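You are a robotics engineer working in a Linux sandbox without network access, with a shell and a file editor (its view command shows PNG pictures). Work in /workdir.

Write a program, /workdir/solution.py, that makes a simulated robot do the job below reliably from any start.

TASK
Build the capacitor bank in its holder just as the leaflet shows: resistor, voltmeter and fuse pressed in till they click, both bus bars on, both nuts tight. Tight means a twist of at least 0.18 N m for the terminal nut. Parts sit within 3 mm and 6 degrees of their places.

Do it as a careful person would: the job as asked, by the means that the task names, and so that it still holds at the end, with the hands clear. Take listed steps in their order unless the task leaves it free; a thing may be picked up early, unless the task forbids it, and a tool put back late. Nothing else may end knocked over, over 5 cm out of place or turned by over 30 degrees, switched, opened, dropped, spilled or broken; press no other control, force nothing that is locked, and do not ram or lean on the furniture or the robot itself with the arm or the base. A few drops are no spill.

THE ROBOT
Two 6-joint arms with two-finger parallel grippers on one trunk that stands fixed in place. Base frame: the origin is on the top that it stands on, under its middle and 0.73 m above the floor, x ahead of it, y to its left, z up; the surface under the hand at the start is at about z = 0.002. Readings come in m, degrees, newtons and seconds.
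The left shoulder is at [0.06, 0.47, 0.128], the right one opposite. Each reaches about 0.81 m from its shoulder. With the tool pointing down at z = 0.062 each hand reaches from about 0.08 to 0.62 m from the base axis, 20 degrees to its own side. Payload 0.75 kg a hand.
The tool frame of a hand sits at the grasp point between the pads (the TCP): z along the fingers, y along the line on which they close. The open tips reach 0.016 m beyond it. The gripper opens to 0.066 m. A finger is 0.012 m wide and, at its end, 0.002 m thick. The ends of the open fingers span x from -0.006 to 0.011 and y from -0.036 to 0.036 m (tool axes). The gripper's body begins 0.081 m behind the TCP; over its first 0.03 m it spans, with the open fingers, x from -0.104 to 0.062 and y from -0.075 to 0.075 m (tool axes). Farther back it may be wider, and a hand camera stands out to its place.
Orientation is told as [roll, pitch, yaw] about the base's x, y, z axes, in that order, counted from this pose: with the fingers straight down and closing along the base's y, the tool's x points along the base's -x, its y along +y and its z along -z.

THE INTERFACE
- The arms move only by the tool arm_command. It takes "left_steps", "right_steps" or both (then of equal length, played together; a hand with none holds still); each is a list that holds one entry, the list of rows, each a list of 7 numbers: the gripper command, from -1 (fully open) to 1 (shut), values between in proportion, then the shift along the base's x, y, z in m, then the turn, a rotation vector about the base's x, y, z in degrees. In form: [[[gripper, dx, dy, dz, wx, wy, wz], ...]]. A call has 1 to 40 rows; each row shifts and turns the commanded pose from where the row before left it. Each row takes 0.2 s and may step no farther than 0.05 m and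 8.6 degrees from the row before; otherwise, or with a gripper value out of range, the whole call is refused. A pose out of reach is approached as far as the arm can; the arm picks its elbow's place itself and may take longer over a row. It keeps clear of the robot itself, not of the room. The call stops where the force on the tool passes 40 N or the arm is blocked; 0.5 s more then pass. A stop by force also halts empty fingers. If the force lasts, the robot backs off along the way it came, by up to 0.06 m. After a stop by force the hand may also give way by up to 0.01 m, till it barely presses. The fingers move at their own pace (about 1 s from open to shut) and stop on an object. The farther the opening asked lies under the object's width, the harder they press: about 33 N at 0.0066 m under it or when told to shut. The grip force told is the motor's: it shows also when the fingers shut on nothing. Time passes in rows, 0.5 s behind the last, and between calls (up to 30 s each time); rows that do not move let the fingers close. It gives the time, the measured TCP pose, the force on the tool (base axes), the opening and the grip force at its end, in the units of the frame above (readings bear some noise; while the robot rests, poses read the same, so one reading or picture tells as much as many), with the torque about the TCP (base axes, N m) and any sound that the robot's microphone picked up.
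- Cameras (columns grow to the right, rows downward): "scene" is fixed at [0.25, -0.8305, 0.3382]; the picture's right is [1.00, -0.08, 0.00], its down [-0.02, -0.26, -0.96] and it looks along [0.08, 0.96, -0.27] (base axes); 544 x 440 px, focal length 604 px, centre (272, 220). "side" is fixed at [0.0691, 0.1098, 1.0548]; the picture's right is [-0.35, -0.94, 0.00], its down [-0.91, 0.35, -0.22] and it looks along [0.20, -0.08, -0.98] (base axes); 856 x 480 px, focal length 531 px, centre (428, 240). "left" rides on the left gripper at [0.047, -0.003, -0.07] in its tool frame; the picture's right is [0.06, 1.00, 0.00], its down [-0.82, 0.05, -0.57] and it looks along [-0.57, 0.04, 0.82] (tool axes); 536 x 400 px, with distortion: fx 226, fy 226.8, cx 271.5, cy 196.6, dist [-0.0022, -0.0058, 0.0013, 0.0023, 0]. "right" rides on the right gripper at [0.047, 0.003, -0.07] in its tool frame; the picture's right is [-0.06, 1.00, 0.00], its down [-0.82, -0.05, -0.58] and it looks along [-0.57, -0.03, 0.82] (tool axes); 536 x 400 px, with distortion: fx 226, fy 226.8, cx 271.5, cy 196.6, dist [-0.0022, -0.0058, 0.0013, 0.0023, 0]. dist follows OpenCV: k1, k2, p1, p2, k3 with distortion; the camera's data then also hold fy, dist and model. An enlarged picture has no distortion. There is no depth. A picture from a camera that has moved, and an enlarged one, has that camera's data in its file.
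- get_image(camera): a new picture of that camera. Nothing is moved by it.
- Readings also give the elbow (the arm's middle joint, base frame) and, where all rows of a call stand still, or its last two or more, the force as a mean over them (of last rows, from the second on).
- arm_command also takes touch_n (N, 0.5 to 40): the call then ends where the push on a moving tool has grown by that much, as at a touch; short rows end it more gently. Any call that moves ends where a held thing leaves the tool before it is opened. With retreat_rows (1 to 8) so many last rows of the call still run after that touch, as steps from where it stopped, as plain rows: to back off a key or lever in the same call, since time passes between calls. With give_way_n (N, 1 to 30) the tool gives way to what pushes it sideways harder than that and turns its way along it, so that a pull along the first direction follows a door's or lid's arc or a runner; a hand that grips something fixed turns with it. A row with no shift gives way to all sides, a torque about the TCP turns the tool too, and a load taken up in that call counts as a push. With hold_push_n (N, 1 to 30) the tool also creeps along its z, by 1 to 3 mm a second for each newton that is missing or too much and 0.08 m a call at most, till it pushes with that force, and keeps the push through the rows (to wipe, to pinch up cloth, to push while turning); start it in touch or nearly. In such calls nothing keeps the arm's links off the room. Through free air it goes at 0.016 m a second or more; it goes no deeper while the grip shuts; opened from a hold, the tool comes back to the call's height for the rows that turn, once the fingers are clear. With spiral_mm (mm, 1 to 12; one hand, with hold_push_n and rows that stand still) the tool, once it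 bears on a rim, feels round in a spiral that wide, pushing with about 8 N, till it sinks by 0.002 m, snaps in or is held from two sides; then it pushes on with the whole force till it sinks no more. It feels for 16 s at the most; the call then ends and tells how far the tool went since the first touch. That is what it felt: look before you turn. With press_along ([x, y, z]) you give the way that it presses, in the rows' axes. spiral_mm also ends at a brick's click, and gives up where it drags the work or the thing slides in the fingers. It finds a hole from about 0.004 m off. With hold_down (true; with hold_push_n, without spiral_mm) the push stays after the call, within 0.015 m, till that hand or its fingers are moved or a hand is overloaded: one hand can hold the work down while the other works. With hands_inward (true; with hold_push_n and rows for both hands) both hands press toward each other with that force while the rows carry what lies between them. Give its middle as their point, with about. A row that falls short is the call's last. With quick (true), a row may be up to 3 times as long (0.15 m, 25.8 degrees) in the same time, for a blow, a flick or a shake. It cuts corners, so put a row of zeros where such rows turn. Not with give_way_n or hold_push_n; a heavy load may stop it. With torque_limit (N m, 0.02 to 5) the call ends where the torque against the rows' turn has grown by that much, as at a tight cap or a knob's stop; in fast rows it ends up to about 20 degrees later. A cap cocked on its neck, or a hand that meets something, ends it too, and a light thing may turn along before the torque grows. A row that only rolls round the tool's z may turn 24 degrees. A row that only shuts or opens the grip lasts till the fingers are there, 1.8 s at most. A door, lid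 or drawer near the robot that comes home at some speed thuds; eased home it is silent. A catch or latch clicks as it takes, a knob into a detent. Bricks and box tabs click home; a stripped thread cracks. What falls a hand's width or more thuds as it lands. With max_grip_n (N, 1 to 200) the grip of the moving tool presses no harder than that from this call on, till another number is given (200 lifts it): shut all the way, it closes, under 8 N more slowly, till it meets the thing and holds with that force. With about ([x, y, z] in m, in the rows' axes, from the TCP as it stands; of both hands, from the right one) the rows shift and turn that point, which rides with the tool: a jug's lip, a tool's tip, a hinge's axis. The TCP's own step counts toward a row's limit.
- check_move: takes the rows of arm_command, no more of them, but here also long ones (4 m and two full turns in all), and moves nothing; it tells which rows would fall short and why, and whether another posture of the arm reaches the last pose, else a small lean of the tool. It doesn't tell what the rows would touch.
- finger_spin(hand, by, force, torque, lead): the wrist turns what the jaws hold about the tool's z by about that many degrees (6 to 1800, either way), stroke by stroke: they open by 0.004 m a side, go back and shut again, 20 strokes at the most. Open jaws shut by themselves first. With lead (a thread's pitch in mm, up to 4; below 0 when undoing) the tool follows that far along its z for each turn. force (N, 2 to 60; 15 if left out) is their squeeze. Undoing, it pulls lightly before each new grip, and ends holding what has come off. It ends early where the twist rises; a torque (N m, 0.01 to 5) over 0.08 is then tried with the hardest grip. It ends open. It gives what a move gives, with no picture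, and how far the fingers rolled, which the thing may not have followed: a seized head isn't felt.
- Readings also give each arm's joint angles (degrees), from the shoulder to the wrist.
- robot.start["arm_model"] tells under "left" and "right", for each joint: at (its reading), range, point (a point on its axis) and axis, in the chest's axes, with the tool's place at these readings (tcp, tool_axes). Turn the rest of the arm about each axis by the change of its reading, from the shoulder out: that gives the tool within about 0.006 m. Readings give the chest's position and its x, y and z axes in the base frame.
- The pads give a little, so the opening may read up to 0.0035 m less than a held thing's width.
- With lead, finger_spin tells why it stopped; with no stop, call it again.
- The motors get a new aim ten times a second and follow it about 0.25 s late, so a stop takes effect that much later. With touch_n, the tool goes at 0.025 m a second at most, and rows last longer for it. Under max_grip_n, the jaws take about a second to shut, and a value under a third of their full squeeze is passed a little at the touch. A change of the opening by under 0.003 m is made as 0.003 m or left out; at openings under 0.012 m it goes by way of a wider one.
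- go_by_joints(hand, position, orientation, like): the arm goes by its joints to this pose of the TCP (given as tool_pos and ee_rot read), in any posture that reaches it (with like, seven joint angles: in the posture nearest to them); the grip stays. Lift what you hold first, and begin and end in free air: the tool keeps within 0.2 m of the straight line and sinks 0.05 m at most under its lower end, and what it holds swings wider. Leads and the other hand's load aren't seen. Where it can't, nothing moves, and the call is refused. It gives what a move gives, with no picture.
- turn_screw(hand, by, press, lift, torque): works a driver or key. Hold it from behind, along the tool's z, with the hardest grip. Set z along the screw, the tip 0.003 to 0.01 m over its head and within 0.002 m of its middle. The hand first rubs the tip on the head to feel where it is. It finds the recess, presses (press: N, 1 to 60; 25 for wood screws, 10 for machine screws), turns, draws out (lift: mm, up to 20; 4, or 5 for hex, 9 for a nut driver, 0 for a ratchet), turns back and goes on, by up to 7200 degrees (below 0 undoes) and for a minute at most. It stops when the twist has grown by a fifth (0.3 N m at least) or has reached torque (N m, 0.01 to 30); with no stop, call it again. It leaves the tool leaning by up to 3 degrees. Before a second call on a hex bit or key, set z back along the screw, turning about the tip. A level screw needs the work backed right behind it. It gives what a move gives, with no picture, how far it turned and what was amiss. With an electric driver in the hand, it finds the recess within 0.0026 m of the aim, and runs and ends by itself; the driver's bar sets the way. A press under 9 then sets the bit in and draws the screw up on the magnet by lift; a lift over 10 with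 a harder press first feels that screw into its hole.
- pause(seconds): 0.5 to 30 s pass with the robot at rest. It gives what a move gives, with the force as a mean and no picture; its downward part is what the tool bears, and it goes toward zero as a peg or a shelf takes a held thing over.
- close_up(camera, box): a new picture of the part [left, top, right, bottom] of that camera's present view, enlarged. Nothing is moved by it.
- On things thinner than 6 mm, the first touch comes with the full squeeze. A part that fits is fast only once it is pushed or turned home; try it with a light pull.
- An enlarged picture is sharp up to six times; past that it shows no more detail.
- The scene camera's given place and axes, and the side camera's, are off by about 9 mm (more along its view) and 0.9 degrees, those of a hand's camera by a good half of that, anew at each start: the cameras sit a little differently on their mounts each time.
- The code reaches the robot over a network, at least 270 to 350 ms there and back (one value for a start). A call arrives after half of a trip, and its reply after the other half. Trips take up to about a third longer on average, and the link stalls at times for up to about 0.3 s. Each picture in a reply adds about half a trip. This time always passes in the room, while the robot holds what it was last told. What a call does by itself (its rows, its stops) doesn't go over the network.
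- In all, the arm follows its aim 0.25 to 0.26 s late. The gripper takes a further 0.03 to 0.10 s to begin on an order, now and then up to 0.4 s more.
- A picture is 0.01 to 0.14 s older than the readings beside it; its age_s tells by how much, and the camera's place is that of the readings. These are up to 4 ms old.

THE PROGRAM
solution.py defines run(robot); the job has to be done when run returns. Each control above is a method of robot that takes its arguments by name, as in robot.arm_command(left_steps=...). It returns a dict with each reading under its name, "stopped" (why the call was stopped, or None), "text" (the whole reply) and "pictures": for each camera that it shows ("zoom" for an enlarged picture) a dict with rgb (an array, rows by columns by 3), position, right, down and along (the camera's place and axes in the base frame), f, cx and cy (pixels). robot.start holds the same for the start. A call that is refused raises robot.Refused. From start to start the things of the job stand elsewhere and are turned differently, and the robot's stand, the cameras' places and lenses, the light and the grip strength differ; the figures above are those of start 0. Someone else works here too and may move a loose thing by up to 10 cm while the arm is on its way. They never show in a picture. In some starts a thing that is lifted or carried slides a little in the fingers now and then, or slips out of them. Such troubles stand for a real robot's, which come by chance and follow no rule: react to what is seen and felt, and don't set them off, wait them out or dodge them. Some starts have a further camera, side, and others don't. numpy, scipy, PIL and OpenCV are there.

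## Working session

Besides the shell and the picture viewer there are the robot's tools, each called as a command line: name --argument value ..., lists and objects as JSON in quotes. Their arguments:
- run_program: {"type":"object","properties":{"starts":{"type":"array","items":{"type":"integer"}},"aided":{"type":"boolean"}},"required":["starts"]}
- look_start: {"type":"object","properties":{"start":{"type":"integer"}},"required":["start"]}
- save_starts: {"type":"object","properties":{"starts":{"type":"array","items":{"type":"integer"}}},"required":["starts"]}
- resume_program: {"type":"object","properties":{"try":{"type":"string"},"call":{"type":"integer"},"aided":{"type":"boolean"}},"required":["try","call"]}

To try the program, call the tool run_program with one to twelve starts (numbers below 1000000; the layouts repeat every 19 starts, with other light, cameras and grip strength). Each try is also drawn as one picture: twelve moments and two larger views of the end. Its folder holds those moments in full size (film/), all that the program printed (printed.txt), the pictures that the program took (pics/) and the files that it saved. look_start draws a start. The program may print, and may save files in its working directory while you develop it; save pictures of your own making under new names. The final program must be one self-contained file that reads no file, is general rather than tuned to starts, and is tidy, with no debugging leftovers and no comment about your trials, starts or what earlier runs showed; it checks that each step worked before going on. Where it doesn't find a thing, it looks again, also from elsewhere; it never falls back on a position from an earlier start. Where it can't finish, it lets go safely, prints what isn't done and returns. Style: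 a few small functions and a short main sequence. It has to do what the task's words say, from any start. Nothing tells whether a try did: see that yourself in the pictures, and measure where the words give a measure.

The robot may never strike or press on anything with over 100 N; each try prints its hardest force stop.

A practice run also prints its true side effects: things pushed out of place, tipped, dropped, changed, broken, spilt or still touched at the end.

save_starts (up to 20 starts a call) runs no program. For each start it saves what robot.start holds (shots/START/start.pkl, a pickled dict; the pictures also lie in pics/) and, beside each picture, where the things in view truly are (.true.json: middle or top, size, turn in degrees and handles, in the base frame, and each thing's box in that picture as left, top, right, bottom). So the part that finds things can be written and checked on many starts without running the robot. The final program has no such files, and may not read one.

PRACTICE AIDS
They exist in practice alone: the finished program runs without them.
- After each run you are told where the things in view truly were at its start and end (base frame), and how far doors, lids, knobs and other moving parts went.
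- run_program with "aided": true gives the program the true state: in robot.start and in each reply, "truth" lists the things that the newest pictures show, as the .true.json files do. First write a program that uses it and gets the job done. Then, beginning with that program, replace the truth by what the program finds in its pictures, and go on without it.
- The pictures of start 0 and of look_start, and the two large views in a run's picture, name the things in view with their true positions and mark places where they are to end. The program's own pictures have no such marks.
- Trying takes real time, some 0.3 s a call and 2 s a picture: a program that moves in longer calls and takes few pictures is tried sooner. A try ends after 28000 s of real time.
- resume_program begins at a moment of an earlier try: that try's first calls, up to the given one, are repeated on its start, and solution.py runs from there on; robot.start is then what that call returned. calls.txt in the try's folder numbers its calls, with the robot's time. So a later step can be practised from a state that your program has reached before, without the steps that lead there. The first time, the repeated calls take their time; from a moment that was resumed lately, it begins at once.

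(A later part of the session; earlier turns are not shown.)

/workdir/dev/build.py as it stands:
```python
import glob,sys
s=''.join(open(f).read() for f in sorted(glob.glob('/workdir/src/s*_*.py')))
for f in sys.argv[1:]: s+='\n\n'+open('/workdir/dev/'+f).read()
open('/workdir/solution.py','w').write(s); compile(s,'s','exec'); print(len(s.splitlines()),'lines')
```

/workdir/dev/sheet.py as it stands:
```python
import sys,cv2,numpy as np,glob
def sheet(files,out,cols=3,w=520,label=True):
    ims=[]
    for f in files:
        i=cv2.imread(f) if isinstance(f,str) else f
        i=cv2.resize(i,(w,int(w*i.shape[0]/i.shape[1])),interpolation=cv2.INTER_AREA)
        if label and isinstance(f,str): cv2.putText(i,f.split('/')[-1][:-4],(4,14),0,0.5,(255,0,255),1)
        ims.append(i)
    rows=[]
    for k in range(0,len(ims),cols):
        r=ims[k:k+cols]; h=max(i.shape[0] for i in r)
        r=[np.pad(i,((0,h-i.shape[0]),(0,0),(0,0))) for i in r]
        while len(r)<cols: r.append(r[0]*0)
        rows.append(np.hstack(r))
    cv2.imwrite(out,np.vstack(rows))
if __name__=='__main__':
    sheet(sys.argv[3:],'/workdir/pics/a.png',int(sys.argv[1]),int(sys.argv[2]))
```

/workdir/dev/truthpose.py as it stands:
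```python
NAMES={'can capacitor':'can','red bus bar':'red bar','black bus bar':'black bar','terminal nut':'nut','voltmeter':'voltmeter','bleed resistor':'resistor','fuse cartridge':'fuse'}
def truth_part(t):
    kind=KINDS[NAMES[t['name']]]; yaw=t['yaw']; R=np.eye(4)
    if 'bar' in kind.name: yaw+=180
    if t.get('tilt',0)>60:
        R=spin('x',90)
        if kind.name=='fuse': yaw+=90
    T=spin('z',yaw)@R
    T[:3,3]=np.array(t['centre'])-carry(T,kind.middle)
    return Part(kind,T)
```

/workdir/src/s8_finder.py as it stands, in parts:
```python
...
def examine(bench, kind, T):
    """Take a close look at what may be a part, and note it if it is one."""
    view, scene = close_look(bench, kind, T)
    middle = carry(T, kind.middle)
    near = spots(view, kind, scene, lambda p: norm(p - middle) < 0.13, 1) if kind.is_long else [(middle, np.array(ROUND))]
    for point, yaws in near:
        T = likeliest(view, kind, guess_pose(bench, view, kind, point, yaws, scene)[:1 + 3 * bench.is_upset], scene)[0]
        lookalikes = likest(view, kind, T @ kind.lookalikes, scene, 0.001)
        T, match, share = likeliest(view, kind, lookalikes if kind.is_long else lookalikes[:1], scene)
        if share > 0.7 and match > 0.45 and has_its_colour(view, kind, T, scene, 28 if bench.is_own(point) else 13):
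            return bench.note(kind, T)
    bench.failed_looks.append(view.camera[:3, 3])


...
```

```bash
cd /workdir; cat src/sa_assembly.py; cat dev/harness.py dev/t_full.py dev/drops.py; cat dev/core.py
```

```text
# ---------------------------------------------------------------- fitting the parts into the holder

CLICKING = ("resistor", "voltmeter", "fuse")
NUDGES = np.array([(0, 0, 0), (0, 0, 0), (1.5, 0, 0), (-1.5, 0, 0), (0, 1.5, 0), (0, -1.5, 0)]) * MM
STROKE = 155
TWIST_SOUGHT, TWIST_ENOUGH = 0.29, 0.24


def line_up(bench, move):
    """Hover over the place and look at the part and the holder; returns where the place is seen."""
    arm, part = move.arm, move.part
    come_down(arm, move.goal @ inv(part.held), carry(part.held, part.kind.foot), part.kind.entry + 0.015)
    check_hold(move)
    slid = twist(part.held @ move.grasp)
    if norm(slid[3:]) > (4 if part.kind.name == "nut" else 20) * DEG:
        raise Trouble(f"the {part.kind.name} has turned in the fingers")
    view = arm.view(carry(move.goal, lattice((-0.07, -0.07, 0), (0.07, 0.07, 0), 1)))
    others = bench.scene(part)[1:] + [arm.fingers(), (part.kind.shape, arm.tool @ part.held)]
    return place_seen(bench, view, move.goal, others)


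def press(move, goal):
    """Push the held part straight down into this place; returns whether it went in."""
    arm, kind = move.arm, move.part.kind
    target, points = goal @ inv(move.part.held), carry(move.part.held, kind.foot)
    if kind.name in CLICKING:
        return push(arm, target, points, 0.032, 0.005)
    push(arm, target, points, 0.007, 0.005)
    return arm.miss(target, points)[1] < (kind.entry + MM if kind.name == "nut" else 0.004)


def insert(bench, move):
    """Bring the gripped part into its place, a little to one side or the other if it catches; returns that place."""
    arm, part, kind = move.arm, move.part, move.part.kind
    below = raised(levelled(part.pose), move.goal[2, 3] - part.pose[2, 3])
    if bench.entered_place(part) == move.place and press(move, below):
        return below
    bring(bench, move)
    for nudge in NUDGES:
        goal = pose(nudge) @ line_up(bench, move)
        close_in(arm, goal @ inv(part.held), carry(part.held, kind.foot), kind.entry + 0.002, 0.8 * MM)
        if press(move, goal):
            return goal
    raise Trouble(f"the {kind.name} does not go into its place")


def grip_again(move, goal):
    """Let the nut go, roll the hand back and take the nut anew."""
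    arm = move.arm
    arm.relax()
    arm.set_opening(move.width + 0.01)
    arm.roll(-STROKE, 22)
    yaw = heading((inv(goal) @ arm.tool @ inv(move.grasp))[:, 0])
    close_in(arm, goal @ spin("z", yaw) @ move.grasp, TIPS, 0.002, 2 * MM)
    grip(move)


def wring(arm):
    """Turn on by degrees till the twist is reached or the fingers begin to slip; returns the greatest twist."""
    start, twists = arm.tool[:2, 3], [0]
    while len(twists) < 10 and twists[-1] < TWIST_SOUGHT and norm(arm.tool[:2, 3] - start) < 2 * MM:
        arm.roll(arm.joints[5] + 4, 2, rest=3)
        twists.append(arm.reply[arm.name + "_moment"][2])
    return max(twists)


def screw_on(move, goal):
    """Run the nut down its stud, stroke by stroke, till it has borne the twist in two grips."""
    arm, proofs, seated = move.arm, 0, False
    move.part.pose, move.part.held = goal, None
    for _ in range(24):
        if seated:
            twist_borne = wring(arm)
            proofs, seated = proofs + (twist_borne > TWIST_ENOUGH), twist_borne > 0.12
            if proofs == 2:
                return arm.relax()
        else:
            arm.roll(STROKE, 10, torque_limit=0.12)
            seated = bool(arm.reply["stopped"])
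        grip_again(move, goal)
    raise Trouble("the nut does not get tight")


def fit_in(bench, move):
    """Put the part into its place, and see that it stays there."""
    arm, kind, clicks = move.arm, move.part.kind, move.arm.clicks
    take(bench, move)
    goal = insert(bench, move)
    if kind.name == "nut":
        screw_on(move, goal)
    let_go(move)
    part = move.part
    if kind.name not in CLICKING:
        bench.forget(part)
        part = look_into(bench, kind, move.goal)
        if part is None:
            raise Lost(f"the {kind.name} is not seen in its place")
    if arm.clicks <= clicks if kind.name in CLICKING else carry(inv(move.goal) @ part.pose, kind.foot)[:, 2].max() > 0.0045:
        raise Trouble(f"the {kind.name} does not sit in its place")
    part.pose, part.place = move.goal, move.place


def put_aside(bench, move):
    """Set the part down at a stop on its way, and see how it stands there."""
    part, was_upright = move.part, move.part.pose[2, 2] > 0.9
    take(bench, move)
    bring(bench, move)
    set_down(move, move.goal)
    look_at(move.arm, bench, part)
    if bench.is_upset and not was_upright:
        bench.forget(part)
        examine(bench, part.kind, part.pose)


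def recover(bench, move, is_lost):
    """After a trouble, put back what is still held, open the fingers, and note what is no longer known."""
    part = move.part
    bench.mishaps += [part.pose @ move.grasp, move.goal @ move.grasp]
    with contextlib.suppress(Trouble):
        if is_holding(move):
            carry_to(bench, move, part.pose)
    with contextlib.suppress(Trouble):
        if is_holding(move):
            set_down(move, part.pose)
    is_lost = is_lost or part.held is not None
    with contextlib.suppress(Trouble):
        if move.arm.grip > 0.99:
            let_go(move)
    if is_lost:
        bench.is_upset |= part.is_touched
        bench.forget(part)


def install(bench, kind):
    """Fill one place of this kind, trying anew after each trouble; what lies on the holder is taken first."""
    to_fill, misses = len(bench.free_places(kind)), 0
    for _ in range(16):
        if bench.lost is not None or not bench.loose(kind):
            with contextlib.suppress(Trouble):
                find_parts(bench)
        moves = [move for move in (plan(bench, part) for part in bench.loose(kind)) if move.cost < np.inf]
        if not moves and misses:
            raise Trouble(f"no {kind.name} is found within reach")
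        if not moves:
            bench.is_upset, misses = True, 1
            continue
        move = min(moves, key=lambda m: (-bench.floor(m.part.middle), m.cost))
        try:
            move.part.is_touched = False
            (put_aside if move.place is None else fit_in)(bench, move)
        except (Trouble, move.arm.robot.Refused) as trouble:
            print("trying again:", trouble)
            recover(bench, move, isinstance(trouble, Lost))
        if len(bench.free_places(kind)) < to_fill:
            return
    raise Trouble(f"the {kind.name} could not be fitted")


def run(robot):
    arms = [Arm(robot, name) for name in ("left", "right")]
    to_do = [kind for kind in KINDS.values() for _ in kind.places]
    try:
        for arm in arms:
            park(arm)
        bench = Bench(arms, calibrate(arms))
        while to_do:
            install(bench, to_do[0])
            to_do.pop(0)
        print("The capacitor bank is built.")
    except (Trouble, robot.Refused) as trouble:
        print(f"Stopped, as {trouble}. Not fitted:", ", ".join(kind.name for kind in to_do))
    for arm in arms:
        with contextlib.suppress(Trouble, robot.Refused):
            park(arm)
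import pickle,time,glob,os,re,sys,traceback
np.set_printoptions(precision=1,suppress=True,linewidth=200)
LOG=open('log.txt','w',buffering=1)
def log(*a): print(f'[{SPY.n:3d} {SPY.t:6.1f}]',*a,file=LOG)
def six(T): t=twist(T); return np.r_[t[:3]*1000,t[3:]/DEG]
class Spy:
    def __init__(s): s.n=0; s.t=0; s.truth=[]; s.pic=0; s.known={}
    def bind(s,robot): s.robot=robot; s.start=robot.start; s.Refused=robot.Refused; s.t=robot.start['t']; s.truth=robot.start.get('truth',[]); s.watch(); return s
    def watch(s):
        for t in s.truth:
            if 'centre' in t and t['name'] not in('leaflet',):
                old=s.known.setdefault(t['name'],[]); c=np.array(t['centre']); key=(c,t['yaw'],t.get('tilt'))
                if not any(norm(o[0]-c)<.0025 and abs(wrapped(o[1]-t['yaw']))<6 for o in old):
                    old.append(key)
                    if s.t>105 and c[2]<.06 and not QUIET[0]: log('      TRUTH',t['name'],c*1000,t['yaw'],t.get('tilt'))
    def __getattr__(s,name):
        def call(**k):
            r=getattr(s.robot,name)(**k); s.n+=1; s.t=r.get('t',s.t); s.last=r
            if r.get('truth'): s.truth=r['truth']; s.watch()
            extra=[l for l in r['text'].splitlines() if not re.match(r'\s*(t:|(left|right)_(tool_pos|ee_rot|contact_force|moment|grip_width|finger_force|joint angles|elbow|mean force)|chest|truth|.*joints allow a turn)',l)]
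            if name not in('close_up','get_image') and (r.get('stopped') or name!='arm_command' or len(extra)>0 or re.search('click|thud|sound|crack|heard',r['text'])): log('   *',name,r.get('stopped'),' / '.join(extra)[:600])
            return r
        return call
SPY=Spy()
def draw_fit(view,shape,T,others):
    img=view.rgb.copy(); e=outline(view,shape,T,list(others))
    if len(e[0]):
        off,st,px,n=find_edges(view,T,e,3)
        for p,s,o in zip(px,st,off): cv2.circle(img,tuple(p.round().astype(int).tolist()),1,(0,255,0) if s>0.5 and abs(o)<1.5 else (255,0,255),-1)
    return img
QUIET=[True]
def keep(view,shape,T,out,share,others,who,**more):
    name=next((k for k,v in SHAPES.items() if v is shape),'holder')
    os.makedirs('fits',exist_ok=True); f=f'fits/{SPY.n:03d}_{name[:5].replace(' ','_')}'
    while os.path.exists(f+'.pkl'): f+='x'
    cv2.imwrite(f+'.jpg',draw_fit(view,shape,out,others)[:,:,::-1])
    v=view; pickle.dump(dict(f=v.f,c=v.centre,cam=v.camera,name=name,T=T,out=out,share=share,who=who,png=cv2.imencode('.png',v.rgb)[1],others=[(next((k for k,q in SHAPES.items() if q is sh),'holder' if sh is HOLDER else round(2000*sh.solids[0][1][:,1].__abs__().min()+1.5,1)),P) for sh,P in others],**more),open(f+'.pkl','wb'))
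    log(f'  fit {who} {name} share {share:.2f} moved',six(inv(T)@out),'at',out[:3,3]*1000)
def caller():
    f=sys._getframe(2)
    while f.f_code.co_name in('settle','<listcomp>','<genexpr>','likeliest','identify'): f=f.f_back
    return f.f_code.co_name
_fit=fit
def fit(views,shape,T,spread,reach,others=(),prior=None):
    out=_fit(views,shape,T,spread,reach,others,prior)
    if not QUIET[0] and caller()=='place_seen': keep(views[0],shape,T,out[0],out[1],others,'place_seen')
    return out
_loc=locate
def locate(view,shape,T,plane,reach,degrees,spread,others):
    out=_loc(view,shape,T,plane,reach,degrees,spread,others); keep(view,shape,T,out[0],out[1],others,caller(),plane=plane,spread=spread); return out
_trim=Arm.trim
def trim(self,target,points):
    r=_trim(self,target,points); g=(carry(self.tool,points)-carry(target,points))*1000
    lag=(carry(tool_at(self.shoulder,self.aim),points)-carry(tool_at(self.shoulder,self.read),points)).mean(0)*1000
    log('    trim miss',g.mean(0),f'max {norm(g[:,:2]).max():.1f} rot',six(self.tool@inv(target))[3:],'z',round(carry(self.tool,points)[:,2].min()*1000,1),'lag',lag,'F',np.array(self.reply[self.name+'_contact_force']),f'short {r*1000:.1f}'); return r
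Arm.trim=trim
_so=Arm.set_opening
def set_opening(self,o):
    T=self.tool; _so(self,o); log(f'    opening {o*1000:.0f} -> {self.opening*1000:.1f} force',self.reply[self.name+'_finger_force'],'tool moved',six(inv(T)@self.tool))
Arm.set_opening=set_opening
def checkpoint(label,arms,bench,**more):
    st=dict(arms=[{k:v for k,v in a.__dict__.items() if k not in('robot','reply')} for a in arms],holder=bench.holder,parts=[(p.kind.name,{k:v for k,v in p.__dict__.items() if k!='kind'}) for p in bench.parts],n=SPY.n,more=more,lost=bench.lost,upset=bench.is_upset,mishaps=bench.mishaps)
    os.makedirs('ckpt',exist_ok=True); pickle.dump(st,open(f'ckpt/{SPY.n}.pkl','wb')); log('CHECKPOINT',label,'call',SPY.n)
def restore(robot):
    if robot.start['t']<5: return None
    path=open('/workdir/dev/resume.txt').read().split()[0]; st=pickle.load(open(path,'rb')); arms=[]
    for d in st['arms']:
        a=Arm.__new__(Arm); a.__dict__.update(d); a.__dict__.setdefault('clicks',0); a.robot=robot; a.reply=robot.start; arms.append(a)
    b=Bench(arms,st['holder'])
    for name,d in st['parts']:
        p=Part(KINDS[name],None); p.__dict__.update(d); b.parts.append(p)
    b.lost=st.get('lost'); b.is_upset=st.get('upset',False); b.mishaps=st.get('mishaps',[])
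    SPY.n=st['n']; return arms,b,st['more']
def lean(T): return round(np.degrees(np.arccos(min(1,-T[2,2])))*(1 if T[2,0]<0 else -1))
def describe(m): return f'{m.part.kind.name} cost {m.cost:.1f} {m.arm.name} lean {lean(m.part.pose@m.grasp)}>{lean(m.goal@m.grasp)} width {m.width*1000:.0f} from {m.part.middle*1000} to {m.goal[:3,3]*1000} place {m.place}'
def true_of(part):
    ts=[truth_part(t) for t in SPY.truth if NAMES.get(t['name'])==part.kind.name]
    if ts:
        t=min(ts,key=lambda t:norm(t.middle-part.middle)); return t.middle*1000,[(x['yaw'],x['tilt']) for x in SPY.truth if 'centre' in x and norm(np.array(x['centre'])-t.middle)<1e-4]
_ex=examine
def examine(bench,kind,T):
    n=len(bench.parts); _ex(bench,kind,T); ok=len(bench.parts)>n
    log('EXAMINE',kind.name,carry(T,kind.middle)*1000,'->',*((bench.parts[-1].middle*1000,round(heading(bench.parts[-1].pose[:,2 if kind.name=='fuse' else 0])),bench.parts[-1].pose[2,:3],true_of(bench.parts[-1])) if ok else ['NO']))
_lk=likest
def likest(*a):
    r=_lk(*a)
    if sys._getframe(2).f_code.co_name!='glimpses': log('  likest',[round(float(m),3) for _,m in r[:6]])
    return r
_gl=glimpses
def glimpses(bench,kind,*a):
    r=_gl(bench,kind,*a); log('GLIMPSES',kind.name,' '.join(f'({T[0,3]:.2f},{T[1,3]:.2f})' for T in r)); return r
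_hc=has_its_colour
def has_its_colour(*a):
    r=_hc(*a)
    if not r: log('  WRONG COLOUR')
    return r
_li=look_into
def look_into(bench,kind,goal):
    p=_li(bench,kind,goal); log('INTO',kind.name,*((six(inv(goal)@p.pose),'foot %.1f'%(1000*carry(inv(goal)@p.pose,kind.foot)[:,2].max()),true_of(p)) if p else ['NOT SEEN'])); return p
def logged(step):
    def wrapper(bench,m):
        checkpoint(m.part.kind.name,bench.arms,bench); log('MOVE',describe(m))
        try: step(bench,m)
        except Exception as e:
            log('TROUBLE',repr(e),'hand',m.arm.tool[:3,3]*1000,'opening',m.arm.opening,'truth',true_of(m.part)); raise
        log('RESULT',six(inv(m.goal)@m.part.pose),true_of(m.part),'goal',carry(m.goal,m.part.kind.middle)*1000)
    return wrapper
put_aside,fit_in=logged(put_aside),logged(fit_in)
_fp=find_parts
def find_parts(bench):
    QUIET[0]=False; checkpoint('find',bench.arms,bench); _fp(bench); log('MISSING',[k.name for k in bench.missing()])
_ch=check_hold
def check_hold(m):
    _ch(m); log('held',six(m.part.held@m.grasp),m.arm.opening)
_pu=push
def push(arm,target,points,*a):
    r=_pu(arm,target,points,*a); log('  pushed',r,np.array(arm.miss(target,points))*1000); return r
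_ro=Arm.roll
def roll(self,*a,**k):
    _ro(self,*a,**k); log('    roll',a,self.tool[:3,3]*1000,'j6 %.1f'%self.joints[5],'M',self.reply[self.name+'_moment'][2],self.opening,[(t['centre'][2],t['yaw']) for t in SPY.truth if t['name']=='terminal nut' and norm(np.array(t['centre'])-self.tool[:3,3])<.04])
Arm.roll=roll
_run=run
def run(robot):
    global calibrate,Bench,Arm,install
    robot=SPY.bind(robot); st=restore(robot); t0=time.process_time()
    try:
        if not st: return _run(robot)
        arms,bench,more=st; QUIET[0]=False
        try:
            for kind in KINDS.values():
                while bench.free_places(kind): install(bench,kind)
        except Trouble as e: print('GAVE UP',e)
        for a in arms: park(a)
    finally:
        import resource; log('END cpu',round(time.process_time()-t0),'rss',resource.getrusage(0).ru_maxrss//1000)

RNG=[None]; DROPPED=set(); DROP_P=0.25; DROP_KINDS=list(KINDS)
_ct=carry_to
def carry_to(bench,move,goal):
    arm,kind=move.arm,move.part.kind
    if RNG[0] is None: RNG[0]=np.random.default_rng(int(abs(bench.holder[1,3])*1e7))
    rng=RNG[0]
    if sys._getframe(1).f_code.co_name=='bring' and kind.name in DROP_KINDS and kind.name not in DROPPED and rng.random()<DROP_P:
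        DROPPED.add(kind.name); u=rng.uniform(0.1,0.99); _f=Arm.follow
        def follow(self,path,rest=2,pace=.04):
            if self is not arm: return _f(self,path,rest,pace)
            way=[self.joints]+list(path); k=u*(len(way)-1); i=int(k)
            _f(self,way[1:i+1]+[way[i]+(k-i)*(way[i+1]-way[i])],0,pace)
            self.set_opening(min(self.opening+.006,.066)); self.set_opening(0)
            log('INDUCED DROP',kind.name,round(u,2),self.tool[:3,3]*1000); print('induced drop',kind.name); raise Trouble('induced drop')
        Arm.follow=follow
        try: _ct(bench,move,goal)
        finally: Arm.follow=_f
    _ct(bench,move,goal)
import glob,json,pickle,os,sys
def _src(pats):
    for p in pats:
        for f in sorted(glob.glob('/workdir/src/'+p)):
            exec(compile(open(f).read(),f,'exec'),globals())
_src(os.environ.get('SRC','s*_*.py').split())
np.set_printoptions(precision=2,suppress=True,linewidth=170)
def campose(p):
    T=np.eye(4); T[:3,:3]=Rotation.from_matrix(np.array([p['right'],p['down'],p['along']]).T).as_matrix(); T[:3,3]=p['position']; return T
def loadpic(path):
    if path.endswith('.png'): path=path[:-4]
    p={k:(np.array(v) if isinstance(v,list) else v) for k,v in json.load(open(path+'.json')).items()}
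    p['rgb']=cv2.imread(path+'.png')[:,:,::-1].copy()
    return undist(p)
def undist(p):
    if 'dist' in p:
        p=dict(p)
        K=np.array([[p['f'],0,p['cx']],[0,p['fy'],p['cy']],[0,0,1]]); K2=K.copy(); K2[1,1]=p['f']
        p['rgb']=cv2.undistort(p['rgb'],K,np.array(p.pop('dist')),None,K2)
    return p
def loadview(path):
    p=loadpic(path); return View(p,campose(p))
def draw(view,shape,T,others=(),img=None,k=2,reach=3):
    if img is None: img=cv2.resize(view.rgb,None,fx=k,fy=k,interpolation=cv2.INTER_CUBIC)
    e=outline(view,shape,T,list(others))
    if len(e[0]):
        off,st,px,n=find_edges(view,T,e,reach)
        for p,s,o in zip(px,st,off):
            cv2.circle(img,tuple(((p+0.5)*k-0.5).round().astype(int)),1,(0,255,0) if s>0.5 and abs(o)<1.5 else (255,0,255),-1 if k>1 else 1)
    return img
def save(name,rgb): cv2.imwrite('/workdir/pics/'+name,np.ascontiguousarray(rgb[:,:,::-1]))
def grid(ims,cols,name='a.png',w=None):
    if w: ims=[cv2.resize(i,(w,int(w*i.shape[0]/i.shape[1])),interpolation=cv2.INTER_AREA) for i in ims]
    H=max(i.shape[0] for i in ims); W=max(i.shape[1] for i in ims)
    ims=[np.pad(i,((0,H-i.shape[0]),(0,W-i.shape[1]),(0,0))) for i in ims]
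    while len(ims)%cols: ims.append(ims[0]*0)
    save(name,np.vstack([np.hstack(ims[k:k+cols]) for k in range(0,len(ims),cols)]))
def show6(T): t=twist(T); return np.r_[t[:3]*1000,t[3:]/DEG]
def loadckpt(path):
    st=pickle.load(open(path,'rb')); arms=[]
    for d in st['arms']:
        a=Arm.__new__(Arm); a.__dict__.update(d); arms.append(a)
    b=Bench(arms,st['holder'])
    for name,d in st['parts']:
        p=Part(KINDS[name],None); p.__dict__.update(d); b.parts.append(p)
    return b
```

```bash
cd /workdir; cat dev/ed.py; sed -i 's/if share > 0.7 and match > 0.45 and has_its_colour/if share > max(0.7, 1.2 - match) and has_its_colour/' src/s8_finder.py; grep -n "1.2 - match" src/s8_finder.py; ls runs/024_start106/fits | grep -E '^32[0-9]' ; python3 dev/sheet.py 2 500 runs/024_start106/fits/321*.jpg runs/024_start106/fits/325*.jpg
```

```text
def sub(f,a,b,n=1):
    f='/workdir/'+f; s=open(f).read(); assert a in s,(f,a); open(f,'w').write(s.replace(a,b) if n==0 else s.replace(a,b,n))
def between(f,a,b,new):
    f='/workdir/'+f; s=open(f).read(); i=s.index(a); j=s.index(b,i) if b else len(s); open(f,'w').write(s[:i]+new+s[j:])
163:        if share > max(0.7, 1.2 - match) and has_its_colour(view, kind, T, scene, 28 if bench.is_own(point) else 13):
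321_fuse.jpg
321_fuse.pkl
323_fuse.jpg
323_fuse.pkl
325_fuse.jpg
325_fuse.pkl
327_fuse.jpg
327_fuse.pkl
329_fuse.jpg
329_fuse.pkl
```

View /workdir/pics/a.png

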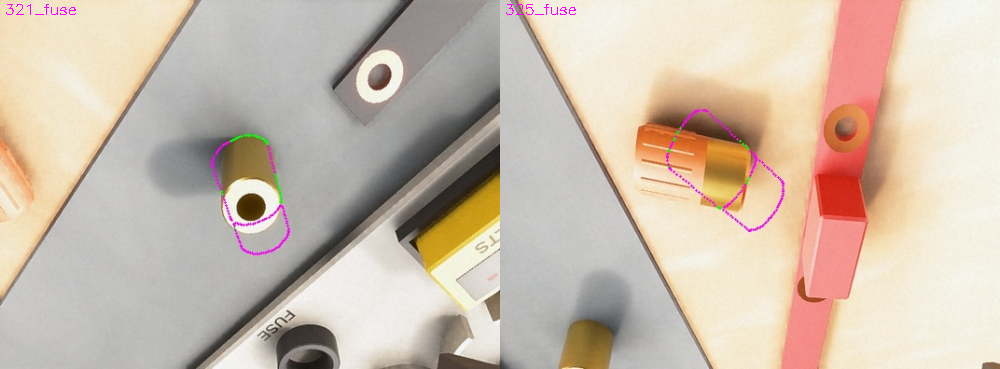

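```bash
cd /workdir; cp -r src bak/src_1510; python3 dev/build.py truthpose.py harness.py t_full.py
```

```text
1715 lines
```

run_program --starts '[110,111,112,113,114,115,116,117,118,119]' --aided true

```text
start 110: the program ran to its end; ended at 1542 s after 728 calls; force stops 0; side effects: none; picture: runs/025_start110/film.png
truly, at the start (base frame, m): can capacitor middle [0.473, -0.173, 0.037], turned -63.0 degrees; can capacitor middle [0.239, 0.136, 0.037], turned 46.0 degrees; can capacitor middle [0.466, 0.152, 0.037], turned 61.0 degrees; can capacitor middle [0.557, 0.294, 0.035], turned 8.0 degrees; red bus bar middle [0.151, -0.236, 0.015], turned -152.0 degrees; black bus bar middle [0.235, 0.341, 0.016], turned 169.0 degrees; terminal nut middle [0.202, -0.355, 0.01], turned -43.0 degrees; terminal nut middle [0.376, -0.275, 0.011], turned -15.0 degrees; voltmeter middle [0.469, 0.06, 0.014], turned -60.0 degrees; bleed resistor middle [0.384, -0.229, 0.01], turned -3.0 degrees; fuse cartridge middle [0.265, 0.053, 0.011], turned -102.0 degrees; thumb nut middle [0.405, -0.42, 0.011], turned -90.0 degrees; thrust collar middle [0.335, -0.42, 0.007], turned -90.0 degrees; brass spacer middle [0.265, -0.42, 0.015], turned -90.0 degrees; green stator coil middle [0.335, -0.485, 0.013], turned -40.0 degrees; yellow stator coil middle [0.405, -0.485, 0.013], turned 60.0 degrees
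truly, at the end (base frame, m): can capacitor middle [0.369, -0.121, 0.045], turned -90.0 degrees; can capacitor middle [0.369, -0.013, 0.045], turned -89.0 degrees; can capacitor middle [0.369, 0.041, 0.045], turned -90.0 degrees; can capacitor middle [0.369, -0.067, 0.045], turned -88.0 degrees; red bus bar middle [0.382, -0.066, 0.087], turned -90.0 degrees; black bus bar middle [0.362, -0.013, 0.087], turned 90.0 degrees; terminal nut middle [0.362, 0.095, 0.085], turned 108.0 degrees; terminal nut middle [0.382, -0.175, 0.085], turned -5.0 degrees; voltmeter middle [0.314, -0.04, 0.022], turned -90.0 degrees; bleed resistor middle [0.314, 0.045, 0.021], turned -90.0 degrees; fuse cartridge middle [0.314, -0.125, 0.026], turned 166.0 degrees; clamp nut middle [0.306, 0.58, 0.074], turned -90.0 degrees; clamp bridge middle [0.26, 0.58, 0.072], turned -90.0 degrees; clamp nut middle [0.214, 0.58, 0.074], turned -90.0 degrees; green stator coil middle [0.335, -0.485, 0.013], turned -40.0 degrees; green stator coil middle [0.265, -0.485, 0.013], turned 110.0 degrees
trying again: the can is not where it was
The capacitor bank is built.

start 111: the program ran to its end; ended at 1184 s after 501 calls; force stops 0; side effects: none; picture: runs/025_start111/film.png
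truly, at the start (base frame, m): can capacitor middle [0.08, 0.129, 0.035], turned 15.0 degrees; can capacitor middle [0.416, 0.304, 0.037], turned 115.0 degrees; can capacitor middle [0.222, 0.372, 0.037], turned 95.0 degrees; can capacitor middle [0.456, 0.424, 0.035], turned -91.0 degrees; red bus bar middle [0.098, -0.1, 0.014], turned 104.0 degrees; black bus bar middle [0.251, 0.212, 0.016], turned 66.0 degrees; terminal nut middle [0.302, -0.164, 0.011], turned -32.0 degrees; terminal nut middle [0.412, -0.229, 0.011], turned 65.0 degrees; voltmeter middle [0.442, 0.01, 0.014], turned 29.0 degrees; bleed resistor middle [0.163, 0.057, 0.008], turned -152.0 degrees; fuse cartridge middle [0.558, -0.251, 0.009], turned 164.0 degrees; leaflet middle [0.619, 0.045, 0.133], turned -89.0 degrees; brass spacer middle [0.265, -0.32, 0.015], turned -90.0 degrees; thrust collar middle [0.335, -0.32, 0.007], turned -90.0 degrees; thumb nut middle [0.405, -0.32, 0.011], turned -90.0 degrees; green stator coil middle [0.265, -0.385, 0.013], turned 110.0 degrees
truly, at the end (base frame, m): can capacitor middle [0.08, 0.129, 0.035], turned 15.0 degrees; can capacitor middle [0.416, 0.304, 0.037], turned 115.0 degrees; can capacitor middle [0.222, 0.372, 0.037], turned 95.0 degrees; can capacitor middle [0.456, 0.424, 0.035], turned -91.0 degrees; red bus bar middle [0.098, -0.1, 0.014], turned 104.0 degrees; black bus bar middle [0.251, 0.212, 0.016], turned 66.0 degrees; terminal nut middle [0.302, -0.164, 0.011], turned -32.0 degrees; terminal nut middle [0.412, -0.229, 0.011], turned 65.0 degrees; voltmeter middle [0.314, 0.06, 0.022], turned -90.0 degrees; bleed resistor middle [0.314, 0.145, 0.021], turned -89.0 degrees; fuse cartridge middle [0.558, -0.251, 0.009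], turned 164.0 degrees; white stator coil middle [0.335, -0.455, 0.013], turned 160.0 degrees; yellow stator coil middle [0.265, -0.455, 0.013], turned -90.0 degrees; green stator coil middle [0.335, -0.385, 0.013], turned -40.0 degrees; white stator coil middle [0.405, -0.455, 0.013], turned 10.0 degrees; green stator coil middle [0.265, -0.385, 0.013], turned 110.0 degrees
trying again: the resistor is not where it was
Stopped, as no fuse is found within reach. Not fitted: fuse, can, can, can, can, black bar, red bar, nut, nut

start 112: the program ran to its end; ended at 1449 s after 718 calls; force stops 0; side effects: none; picture: runs/025_start112/film.png
truly, at the start (base frame, m): can capacitor middle [0.317, 0.44, 0.037], turned 30.0 degrees; can capacitor middle [0.461, 0.229, 0.037], turned 137.0 degrees; can capacitor middle [0.343, 0.325, 0.037], turned -104.0 degrees; can capacitor middle [0.435, 0.324, 0.037], turned -128.0 degrees; red bus bar middle [0.27, -0.095, 0.016], turned -78.0 degrees; black bus bar middle [0.208, 0.188, 0.016], turned 118.0 degrees; terminal nut middle [0.183, -0.122, 0.009], turned 87.0 degrees; terminal nut middle [0.467, -0.104, 0.011], turned -1.0 degrees; voltmeter middle [0.388, -0.253, 0.014], turned 12.0 degrees; bleed resistor middle [0.47, 0.083, 0.01], turned -152.0 degrees; fuse cartridge middle [0.449, -0.058, 0.011], turned 146.0 degrees; brass spacer middle [0.265, -0.32, 0.015], turned -90.0 degrees; leaflet middle [0.619, 0.021, 0.133], turned -90.0 degrees; thrust collar middle [0.335, -0.32, 0.007], turned -90.0 degrees; thumb nut middle [0.405, -0.32, 0.011], turned -90.0 degrees; green stator coil middle [0.265, -0.385, 0.013], turned 110.0 degrees
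truly, at the end (base frame, m): can capacitor middle [0.369, -0.021, 0.045], turned -89.0 degrees; can capacitor middle [0.369, 0.087, 0.045], turned -89.0 degrees; can capacitor middle [0.369, 0.033, 0.045], turned -89.0 degrees; can capacitor middle [0.369, 0.141, 0.045], turned -89.0 degrees; red bus bar middle [0.383, 0.034, 0.087], turned -90.0 degrees; black bus bar middle [0.362, 0.087, 0.087], turned 90.0 degrees; terminal nut middle [0.362, 0.195, 0.085], turned 66.0 degrees; terminal nut middle [0.382, -0.075, 0.085], turned -50.0 degrees; voltmeter middle [0.314, 0.06, 0.022], turned -91.0 degrees; bleed resistor middle [0.314, 0.145, 0.021], turned -90.0 degrees; fuse cartridge middle [0.314, -0.025, 0.026], turned -47.0 degrees; white stator coil middle [0.335, -0.455, 0.013], turned 160.0 degrees; yellow stator coil middle [0.265, -0.455, 0.013], turned -90.0 degrees; green stator coil middle [0.335, -0.385, 0.013], turned -40.0 degrees; white stator coil middle [0.405, -0.455, 0.013], turned 10.0 degrees; green stator coil middle [0.265, -0.385, 0.013], turned 110.0 degrees
trying again: the red bar is not where it was
The capacitor bank is built.

start 113: the program ran to its end; ended at 1520 s after 739 calls; force stops 0; side effects: none; picture: runs/025_start113/film.png
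truly, at the start (base frame, m): can capacitor middle [0.357, 0.256, 0.037], turned -173.0 degrees; can capacitor middle [0.466, 0.194, 0.037], turned 4.0 degrees; can capacitor middle [0.104, 0.078, 0.035], turned 168.0 degrees; can capacitor middle [0.17, 0.288, 0.036], turned -164.0 degrees; red bus bar middle [0.177, -0.069, 0.014], turned -96.0 degrees; black bus bar middle [0.257, 0.01, 0.016], turned 90.0 degrees; terminal nut middle [0.459, -0.125, 0.011], turned -35.0 degrees; terminal nut middle [0.462, -0.188, 0.011], turned 148.0 degrees; voltmeter middle [0.237, -0.207, 0.014], turned 105.0 degrees; bleed resistor middle [0.443, -0.277, 0.01], turned 57.0 degrees; fuse cartridge middle [0.387, -0.354, 0.011], turned 69.0 degrees; leaflet middle [0.611, -0.041, 0.133], turned -89.0 degrees; brass spacer middle [0.265, -0.42, 0.015], turned -90.0 degrees; thrust collar middle [0.335, -0.42, 0.007], turned -90.0 degrees; thumb nut middle [0.405, -0.42, 0.011], turned -90.0 degrees; green stator coil middle [0.265, -0.485, 0.013], turned 110.0 degrees
truly, at the end (base frame, m): can capacitor middle [0.369, -0.013, 0.045], turned -89.0 degrees; can capacitor middle [0.369, 0.041, 0.045], turned -90.0 degrees; can capacitor middle [0.369, -0.121, 0.045], turned -90.0 degrees; can capacitor middle [0.369, -0.067, 0.045], turned -89.0 degrees; red bus bar middle [0.383, -0.066, 0.087], turned -90.0 degrees; black bus bar middle [0.362, -0.014, 0.087], turned 90.0 degrees; terminal nut middle [0.362, 0.095, 0.085], turned 104.0 degrees; terminal nut middle [0.382, -0.175, 0.085], turned -97.0 degrees; voltmeter middle [0.314, -0.04, 0.022], turned -90.0 degrees; bleed resistor middle [0.314, 0.045, 0.022], turned -90.0 degrees; fuse cartridge middle [0.314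, -0.124, 0.026], turned 80.0 degrees; clamp nut middle [0.306, 0.58, 0.074], turned -90.0 degrees; clamp bridge middle [0.26, 0.58, 0.072], turned -90.0 degrees; clamp nut middle [0.214, 0.58, 0.074], turned -90.0 degrees; green stator coil middle [0.335, -0.485, 0.013], turned -40.0 degrees; burnt coil middle [0.26, 0.58, 0.035], turned -90.0 degrees
The capacitor bank is built.

start 114: the program ran to its end; ended at 1565 s after 747 calls; force stops 0; side effects: none; picture: runs/025_start114/film.png
truly, at the start (base frame, m): can capacitor middle [0.422, 0.191, 0.037], turned -121.0 degrees; can capacitor middle [0.342, 0.359, 0.037], turned 107.0 degrees; can capacitor middle [0.256, 0.254, 0.037], turned 20.0 degrees; can capacitor middle [0.335, 0.184, 0.037], turned -83.0 degrees; red bus bar middle [0.227, -0.156, 0.016], turned -87.0 degrees; black bus bar middle [0.168, 0.006, 0.014], turned -82.0 degrees; terminal nut middle [0.452, -0.238, 0.011], turned 72.0 degrees; terminal nut middle [0.31, -0.291, 0.011], turned 160.0 degrees; voltmeter middle [0.475, -0.177, 0.014], turned 139.0 degrees; bleed resistor middle [0.477, -0.033, 0.01], turned 145.0 degrees; fuse cartridge middle [0.453, -0.293, 0.011], turned -143.0 degrees; brass spacer middle [0.265, -0.42, 0.015], turned -90.0 degrees; thrust collar middle [0.335, -0.42, 0.007], turned -90.0 degrees; thumb nut middle [0.405, -0.42, 0.011], turned -90.0 degrees; leaflet middle [0.624, -0.011, 0.133], turned -88.0 degrees; green stator coil middle [0.335, -0.485, 0.013], turned -40.0 degrees
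truly, at the end (base frame, m): can capacitor middle [0.369, 0.041, 0.045], turned -91.0 degrees; can capacitor middle [0.369, -0.067, 0.045], turned -90.0 degrees; can capacitor middle [0.369, -0.12, 0.045], turned -90.0 degrees; can capacitor middle [0.369, -0.013, 0.045], turned -89.0 degrees; red bus bar middle [0.383, -0.066, 0.087], turned -90.0 degrees; black bus bar middle [0.363, -0.013, 0.087], turned 90.0 degrees; terminal nut middle [0.382, -0.175, 0.085], turned 36.0 degrees; terminal nut middle [0.362, 0.095, 0.085], turned -56.0 degrees; voltmeter middle [0.314, -0.04, 0.022], turned -90.0 degrees; bleed resistor middle [0.314, 0.045, 0.022], turned -90.0 degrees; fuse cartridge middle [0.314, -0.125, 0.026], turned 4.0 degrees; clamp nut middle [0.306, 0.58, 0.074], turned -90.0 degrees; clamp bridge middle [0.26, 0.58, 0.072], turned -90.0 degrees; clamp nut middle [0.214, 0.58, 0.074], turned -90.0 degrees; burnt coil middle [0.26, 0.58, 0.035], turned -90.0 degrees; green stator coil middle [0.335, -0.485, 0.013], turned -40.0 degrees
The capacitor bank is built.

start 115: the program ran to its end; ended at 1487 s after 756 calls; force stops 0; side effects: none; picture: runs/025_start115/film.png
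truly, at the start (base frame, m): can capacitor middle [0.189, -0.075, 0.036], turned -161.0 degrees; can capacitor middle [0.477, 0.073, 0.037], turned 73.0 degrees; can capacitor middle [0.458, 0.191, 0.037], turned -19.0 degrees; can capacitor middle [0.544, 0.244, 0.035], turned 162.0 degrees; red bus bar middle [0.079, -0.194, 0.014], turned 95.0 degrees; black bus bar middle [0.207, 0.191, 0.016], turned 74.0 degrees; terminal nut middle [0.259, -0.232, 0.011], turned -79.0 degrees; terminal nut middle [0.378, -0.243, 0.011], turned -77.0 degrees; voltmeter middle [0.258, -0.075, 0.014], turned 62.0 degrees; bleed resistor middle [0.209, 0.025, 0.01], turned -17.0 degrees; fuse cartridge middle [0.472, -0.002, 0.011], turned 109.0 degrees; thrust collar middle [0.335, -0.42, 0.007], turned -90.0 degrees; thumb nut middle [0.405, -0.42, 0.011], turned -90.0 degrees; brass spacer middle [0.265, -0.42, 0.015], turned -90.0 degrees; green stator coil middle [0.335, -0.485, 0.013], turned -40.0 degrees; yellow stator coil middle [0.405, -0.485, 0.013], turned 60.0 degrees
truly, at the end (base frame, m): can capacitor middle [0.369, -0.121, 0.045], turned -90.0 degrees; can capacitor middle [0.369, -0.067, 0.045], turned -90.0 degrees; can capacitor middle [0.369, 0.041, 0.045], turned -89.0 degrees; can capacitor middle [0.369, -0.013, 0.045], turned -89.0 degrees; red bus bar middle [0.383, -0.066, 0.087], turned -90.0 degrees; black bus bar middle [0.362, -0.014, 0.087], turned 90.0 degrees; terminal nut middle [0.362, 0.095, 0.085], turned 47.0 degrees; terminal nut middle [0.382, -0.175, 0.085], turned -95.0 degrees; voltmeter middle [0.314, -0.04, 0.022], turned -90.0 degrees; bleed resistor middle [0.314, 0.045, 0.022], turned -90.0 degrees; fuse cartridge middle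 [0.314, -0.125, 0.026], turned 67.0 degrees; clamp nut middle [0.306, 0.58, 0.074], turned -90.0 degrees; clamp bridge middle [0.26, 0.58, 0.072], turned -90.0 degrees; clamp nut middle [0.214, 0.58, 0.074], turned -90.0 degrees; green stator coil middle [0.335, -0.485, 0.013], turned -40.0 degrees; burnt coil middle [0.26, 0.58, 0.035], turned -90.0 degrees
The capacitor bank is built.

start 116: the program ran to its end; ended at 1454 s after 739 calls; force stops 0; side effects: none; picture: runs/025_start116/film.png
truly, at the start (base frame, m): can capacitor middle [0.113, 0.009, 0.035], turned 173.0 degrees; can capacitor middle [0.157, 0.135, 0.035], turned -119.0 degrees; can capacitor middle [0.559, 0.283, 0.035], turned 47.0 degrees; can capacitor middle [0.354, 0.266, 0.037], turned -54.0 degrees; red bus bar middle [0.174, -0.162, 0.015], turned 107.0 degrees; black bus bar middle [0.231, 0.166, 0.016], turned 98.0 degrees; terminal nut middle [0.317, -0.163, 0.011], turned -119.0 degrees; terminal nut middle [0.429, -0.141, 0.011], turned 155.0 degrees; voltmeter middle [0.353, -0.259, 0.014], turned 171.0 degrees; bleed resistor middle [0.472, 0.084, 0.01], turned 120.0 degrees; fuse cartridge middle [0.402, -0.194, 0.011], turned 176.0 degrees; brass spacer middle [0.265, -0.37, 0.015], turned -90.0 degrees; thrust collar middle [0.335, -0.37, 0.007], turned -90.0 degrees; leaflet middle [0.625, 0.009, 0.133], turned -91.0 degrees; thumb nut middle [0.405, -0.37, 0.011], turned -90.0 degrees; green stator coil middle [0.265, -0.435, 0.013], turned 110.0 degrees
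truly, at the end (base frame, m): can capacitor middle [0.369, -0.071, 0.045], turned -89.0 degrees; can capacitor middle [0.369, -0.017, 0.045], turned -90.0 degrees; can capacitor middle [0.369, 0.037, 0.045], turned -88.0 degrees; can capacitor middle [0.369, 0.091, 0.045], turned -89.0 degrees; red bus bar middle [0.383, -0.016, 0.087], turned -90.0 degrees; black bus bar middle [0.362, 0.036, 0.087], turned 90.0 degrees; terminal nut middle [0.362, 0.145, 0.085], turned -156.0 degrees; terminal nut middle [0.382, -0.125, 0.085], turned 46.0 degrees; voltmeter middle [0.314, 0.01, 0.022], turned -90.0 degrees; bleed resistor middle [0.314, 0.095, 0.022], turned -90.0 degrees; fuse cartridge middle [0.314, -0.074, 0.026], turned 131.0 degrees; clamp nut middle [0.306, 0.63, 0.074], turned -90.0 degrees; clamp bridge middle [0.26, 0.63, 0.072], turned -90.0 degrees; green stator coil middle [0.335, -0.435, 0.013], turned -40.0 degrees; white stator coil middle [0.335, -0.505, 0.013], turned 160.0 degrees; green stator coil middle [0.265, -0.435, 0.013], turned 110.0 degrees
The capacitor bank is built.

start 117: the program ran to its end; ended at 1565 s after 784 calls; force stops 0; side effects: none; picture: runs/025_start117/film.png
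truly, at the start (base frame, m): can capacitor middle [0.464, -0.061, 0.037], turned -163.0 degrees; can capacitor middle [0.307, 0.267, 0.037], turned -130.0 degrees; can capacitor middle [0.385, 0.211, 0.037], turned 114.0 degrees; can capacitor middle [0.095, 0.025, 0.035], turned 18.0 degrees; red bus bar middle [0.453, -0.267, 0.016], turned 83.0 degrees; black bus bar middle [0.473, 0.112, 0.016], turned -84.0 degrees; terminal nut middle [0.216, -0.309, 0.011], turned 130.0 degrees; terminal nut middle [0.069, -0.17, 0.009], turned -108.0 degrees; voltmeter middle [0.202, -0.172, 0.014], turned -61.0 degrees; bleed resistor middle [0.235, -0.029, 0.01], turned -73.0 degrees; fuse cartridge middle [0.376, -0.291, 0.011], turned -164.0 degrees; thumb nut middle [0.405, -0.42, 0.011], turned -90.0 degrees; thrust collar middle [0.335, -0.42, 0.007], turned -90.0 degrees; brass spacer middle [0.265, -0.42, 0.015], turned -90.0 degrees; yellow stator coil middle [0.405, -0.485, 0.013], turned 60.0 degrees; green stator coil middle [0.335, -0.485, 0.013], turned -40.0 degrees
truly, at the end (base frame, m): can capacitor middle [0.369, -0.121, 0.045], turned -90.0 degrees; can capacitor middle [0.369, -0.013, 0.045], turned -89.0 degrees; can capacitor middle [0.369, 0.041, 0.045], turned -90.0 degrees; can capacitor middle [0.369, -0.067, 0.045], turned -90.0 degrees; red bus bar middle [0.383, -0.066, 0.087], turned -90.0 degrees; black bus bar middle [0.362, -0.013, 0.087], turned 90.0 degrees; terminal nut middle [0.382, -0.175, 0.085], turned -148.0 degrees; terminal nut middle [0.362, 0.095, 0.085], turned 36.0 degrees; voltmeter middle [0.314, -0.04, 0.022], turned -90.0 degrees; bleed resistor middle [0.314, 0.045, 0.021], turned -90.0 degrees; fuse cartridge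 middle [0.314, -0.125, 0.026], turned 169.0 degrees; clamp nut middle [0.306, 0.58, 0.074], turned -90.0 degrees; clamp bridge middle [0.26, 0.58, 0.072], turned -90.0 degrees; clamp nut middle [0.214, 0.58, 0.074], turned -90.0 degrees; green stator coil middle [0.335, -0.485, 0.013], turned -40.0 degrees; green stator coil middle [0.265, -0.485, 0.013], turned 110.0 degrees
trying again: the can is not where it was
The capacitor bank is built.

start 118: the program ran to its end; ended at 1468 s after 713 calls; force stops 0; side effects: none; picture: runs/025_start118/film.png
truly, at the start (base frame, m): can capacitor middle [0.484, -0.155, 0.037], turned -89.0 degrees; can capacitor middle [0.445, 0.048, 0.037], turned 150.0 degrees; can capacitor middle [0.44, 0.168, 0.037], turned 146.0 degrees; can capacitor middle [0.152, 0.126, 0.035], turned -65.0 degrees; red bus bar middle [0.252, -0.338, 0.016], turned 91.0 degrees; black bus bar middle [0.118, -0.202, 0.014], turned 123.0 degrees; terminal nut middle [0.455, -0.321, 0.011], turned 178.0 degrees; terminal nut middle [0.36, -0.315, 0.011], turned -86.0 degrees; voltmeter middle [0.47, -0.46, 0.014], turned 173.0 degrees; bleed resistor middle [0.466, -0.066, 0.01], turned -26.0 degrees; fuse cartridge middle [0.48, -0.373, 0.011], turned 177.0 degrees; clamp nut middle [0.306, 0.48, 0.074], turned -90.0 degrees; clamp bridge middle [0.26, 0.48, 0.072], turned -90.0 degrees; clamp nut middle [0.214, 0.48, 0.074], turned -90.0 degrees; burnt coil middle [0.26, 0.48, 0.035], turned -90.0 degrees; leaflet middle [0.494, 0.5, 0.133], turned -90.0 degrees
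truly, at the end (base frame, m): can capacitor middle [0.369, -0.113, 0.045], turned -90.0 degrees; can capacitor middle [0.369, -0.221, 0.045], turned -90.0 degrees; can capacitor middle [0.369, -0.059, 0.045], turned -90.0 degrees; can capacitor middle [0.369, -0.167, 0.045], turned -90.0 degrees; red bus bar middle [0.383, -0.167, 0.087], turned -90.0 degrees; black bus bar middle [0.363, -0.112, 0.087], turned 90.0 degrees; terminal nut middle [0.382, -0.275, 0.085], turned -64.0 degrees; terminal nut middle [0.362, -0.005, 0.085], turned -129.0 degrees; voltmeter middle [0.314, -0.14, 0.022], turned -90.0 degrees; bleed resistor middle [0.314, -0.055, 0.021], turned -90.0 degrees; fuse cartridge middle [0.314, -0.225, 0.027], turned 90.0 degrees; clamp nut middle [0.306, 0.48, 0.074], turned -90.0 degrees; clamp bridge middle [0.26, 0.48, 0.072], turned -90.0 degrees; clamp nut middle [0.214, 0.48, 0.074], turned -90.0 degrees; burnt coil middle [0.26, 0.48, 0.035], turned -90.0 degrees; leaflet middle [0.494, 0.5, 0.133], turned -90.0 degrees
The capacitor bank is built.

start 119: the program ran to its end; ended at 1567 s after 798 calls; force stops 0; side effects: none; picture: runs/025_start119/film.png
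truly, at the start (base frame, m): can capacitor middle [0.222, -0.033, 0.037], turned 80.0 degrees; can capacitor middle [0.377, 0.302, 0.037], turned 18.0 degrees; can capacitor middle [0.308, 0.221, 0.037], turned 136.0 degrees; can capacitor middle [0.46, 0.307, 0.037], turned -47.0 degrees; red bus bar middle [0.119, -0.135, 0.015], turned 27.0 degrees; black bus bar middle [0.102, 0.116, 0.015], turned 10.0 degrees; terminal nut middle [0.472, 0.028, 0.011], turned -104.0 degrees; terminal nut middle [0.434, -0.308, 0.011], turned -134.0 degrees; voltmeter middle [0.276, -0.237, 0.014], turned 1.0 degrees; bleed resistor middle [0.459, -0.033, 0.01], turned 147.0 degrees; fuse cartridge middle [0.445, 0.116, 0.011], turned 69.0 degrees; leaflet middle [0.616, -0.07, 0.133], turned -92.0 degrees; thrust collar middle [0.335, -0.37, 0.007], turned -90.0 degrees; brass spacer middle [0.265, -0.37, 0.015], turned -90.0 degrees; thumb nut middle [0.405, -0.37, 0.011], turned -90.0 degrees; green stator coil middle [0.335, -0.435, 0.013], turned -40.0 degrees
truly, at the end (base frame, m): can capacitor middle [0.369, -0.071, 0.045], turned -88.0 degrees; can capacitor middle [0.369, 0.037, 0.045], turned -89.0 degrees; can capacitor middle [0.369, -0.017, 0.045], turned -89.0 degrees; can capacitor middle [0.369, 0.091, 0.045], turned -89.0 degrees; red bus bar middle [0.383, -0.016, 0.087], turned -90.0 degrees; black bus bar middle [0.362, 0.036, 0.087], turned 90.0 degrees; terminal nut middle [0.362, 0.145, 0.085], turned 32.0 degrees; terminal nut middle [0.382, -0.125, 0.085], turned -153.0 degrees; voltmeter middle [0.314, 0.01, 0.022], turned -90.0 degrees; bleed resistor middle [0.314, 0.095, 0.021], turned -90.0 degrees; fuse cartridge middle [0.314, -0.075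, 0.026], turned 62.0 degrees; clamp nut middle [0.306, 0.63, 0.074], turned -90.0 degrees; white stator coil middle [0.335, -0.505, 0.013], turned 160.0 degrees; green stator coil middle [0.335, -0.435, 0.013], turned -40.0 degrees; clamp bridge middle [0.26, 0.63, 0.072], turned -90.0 degrees; yellow stator coil middle [0.265, -0.505, 0.013], turned -90.0 degrees
trying again: the fuse is not where it was
The capacitor bank is built.
```

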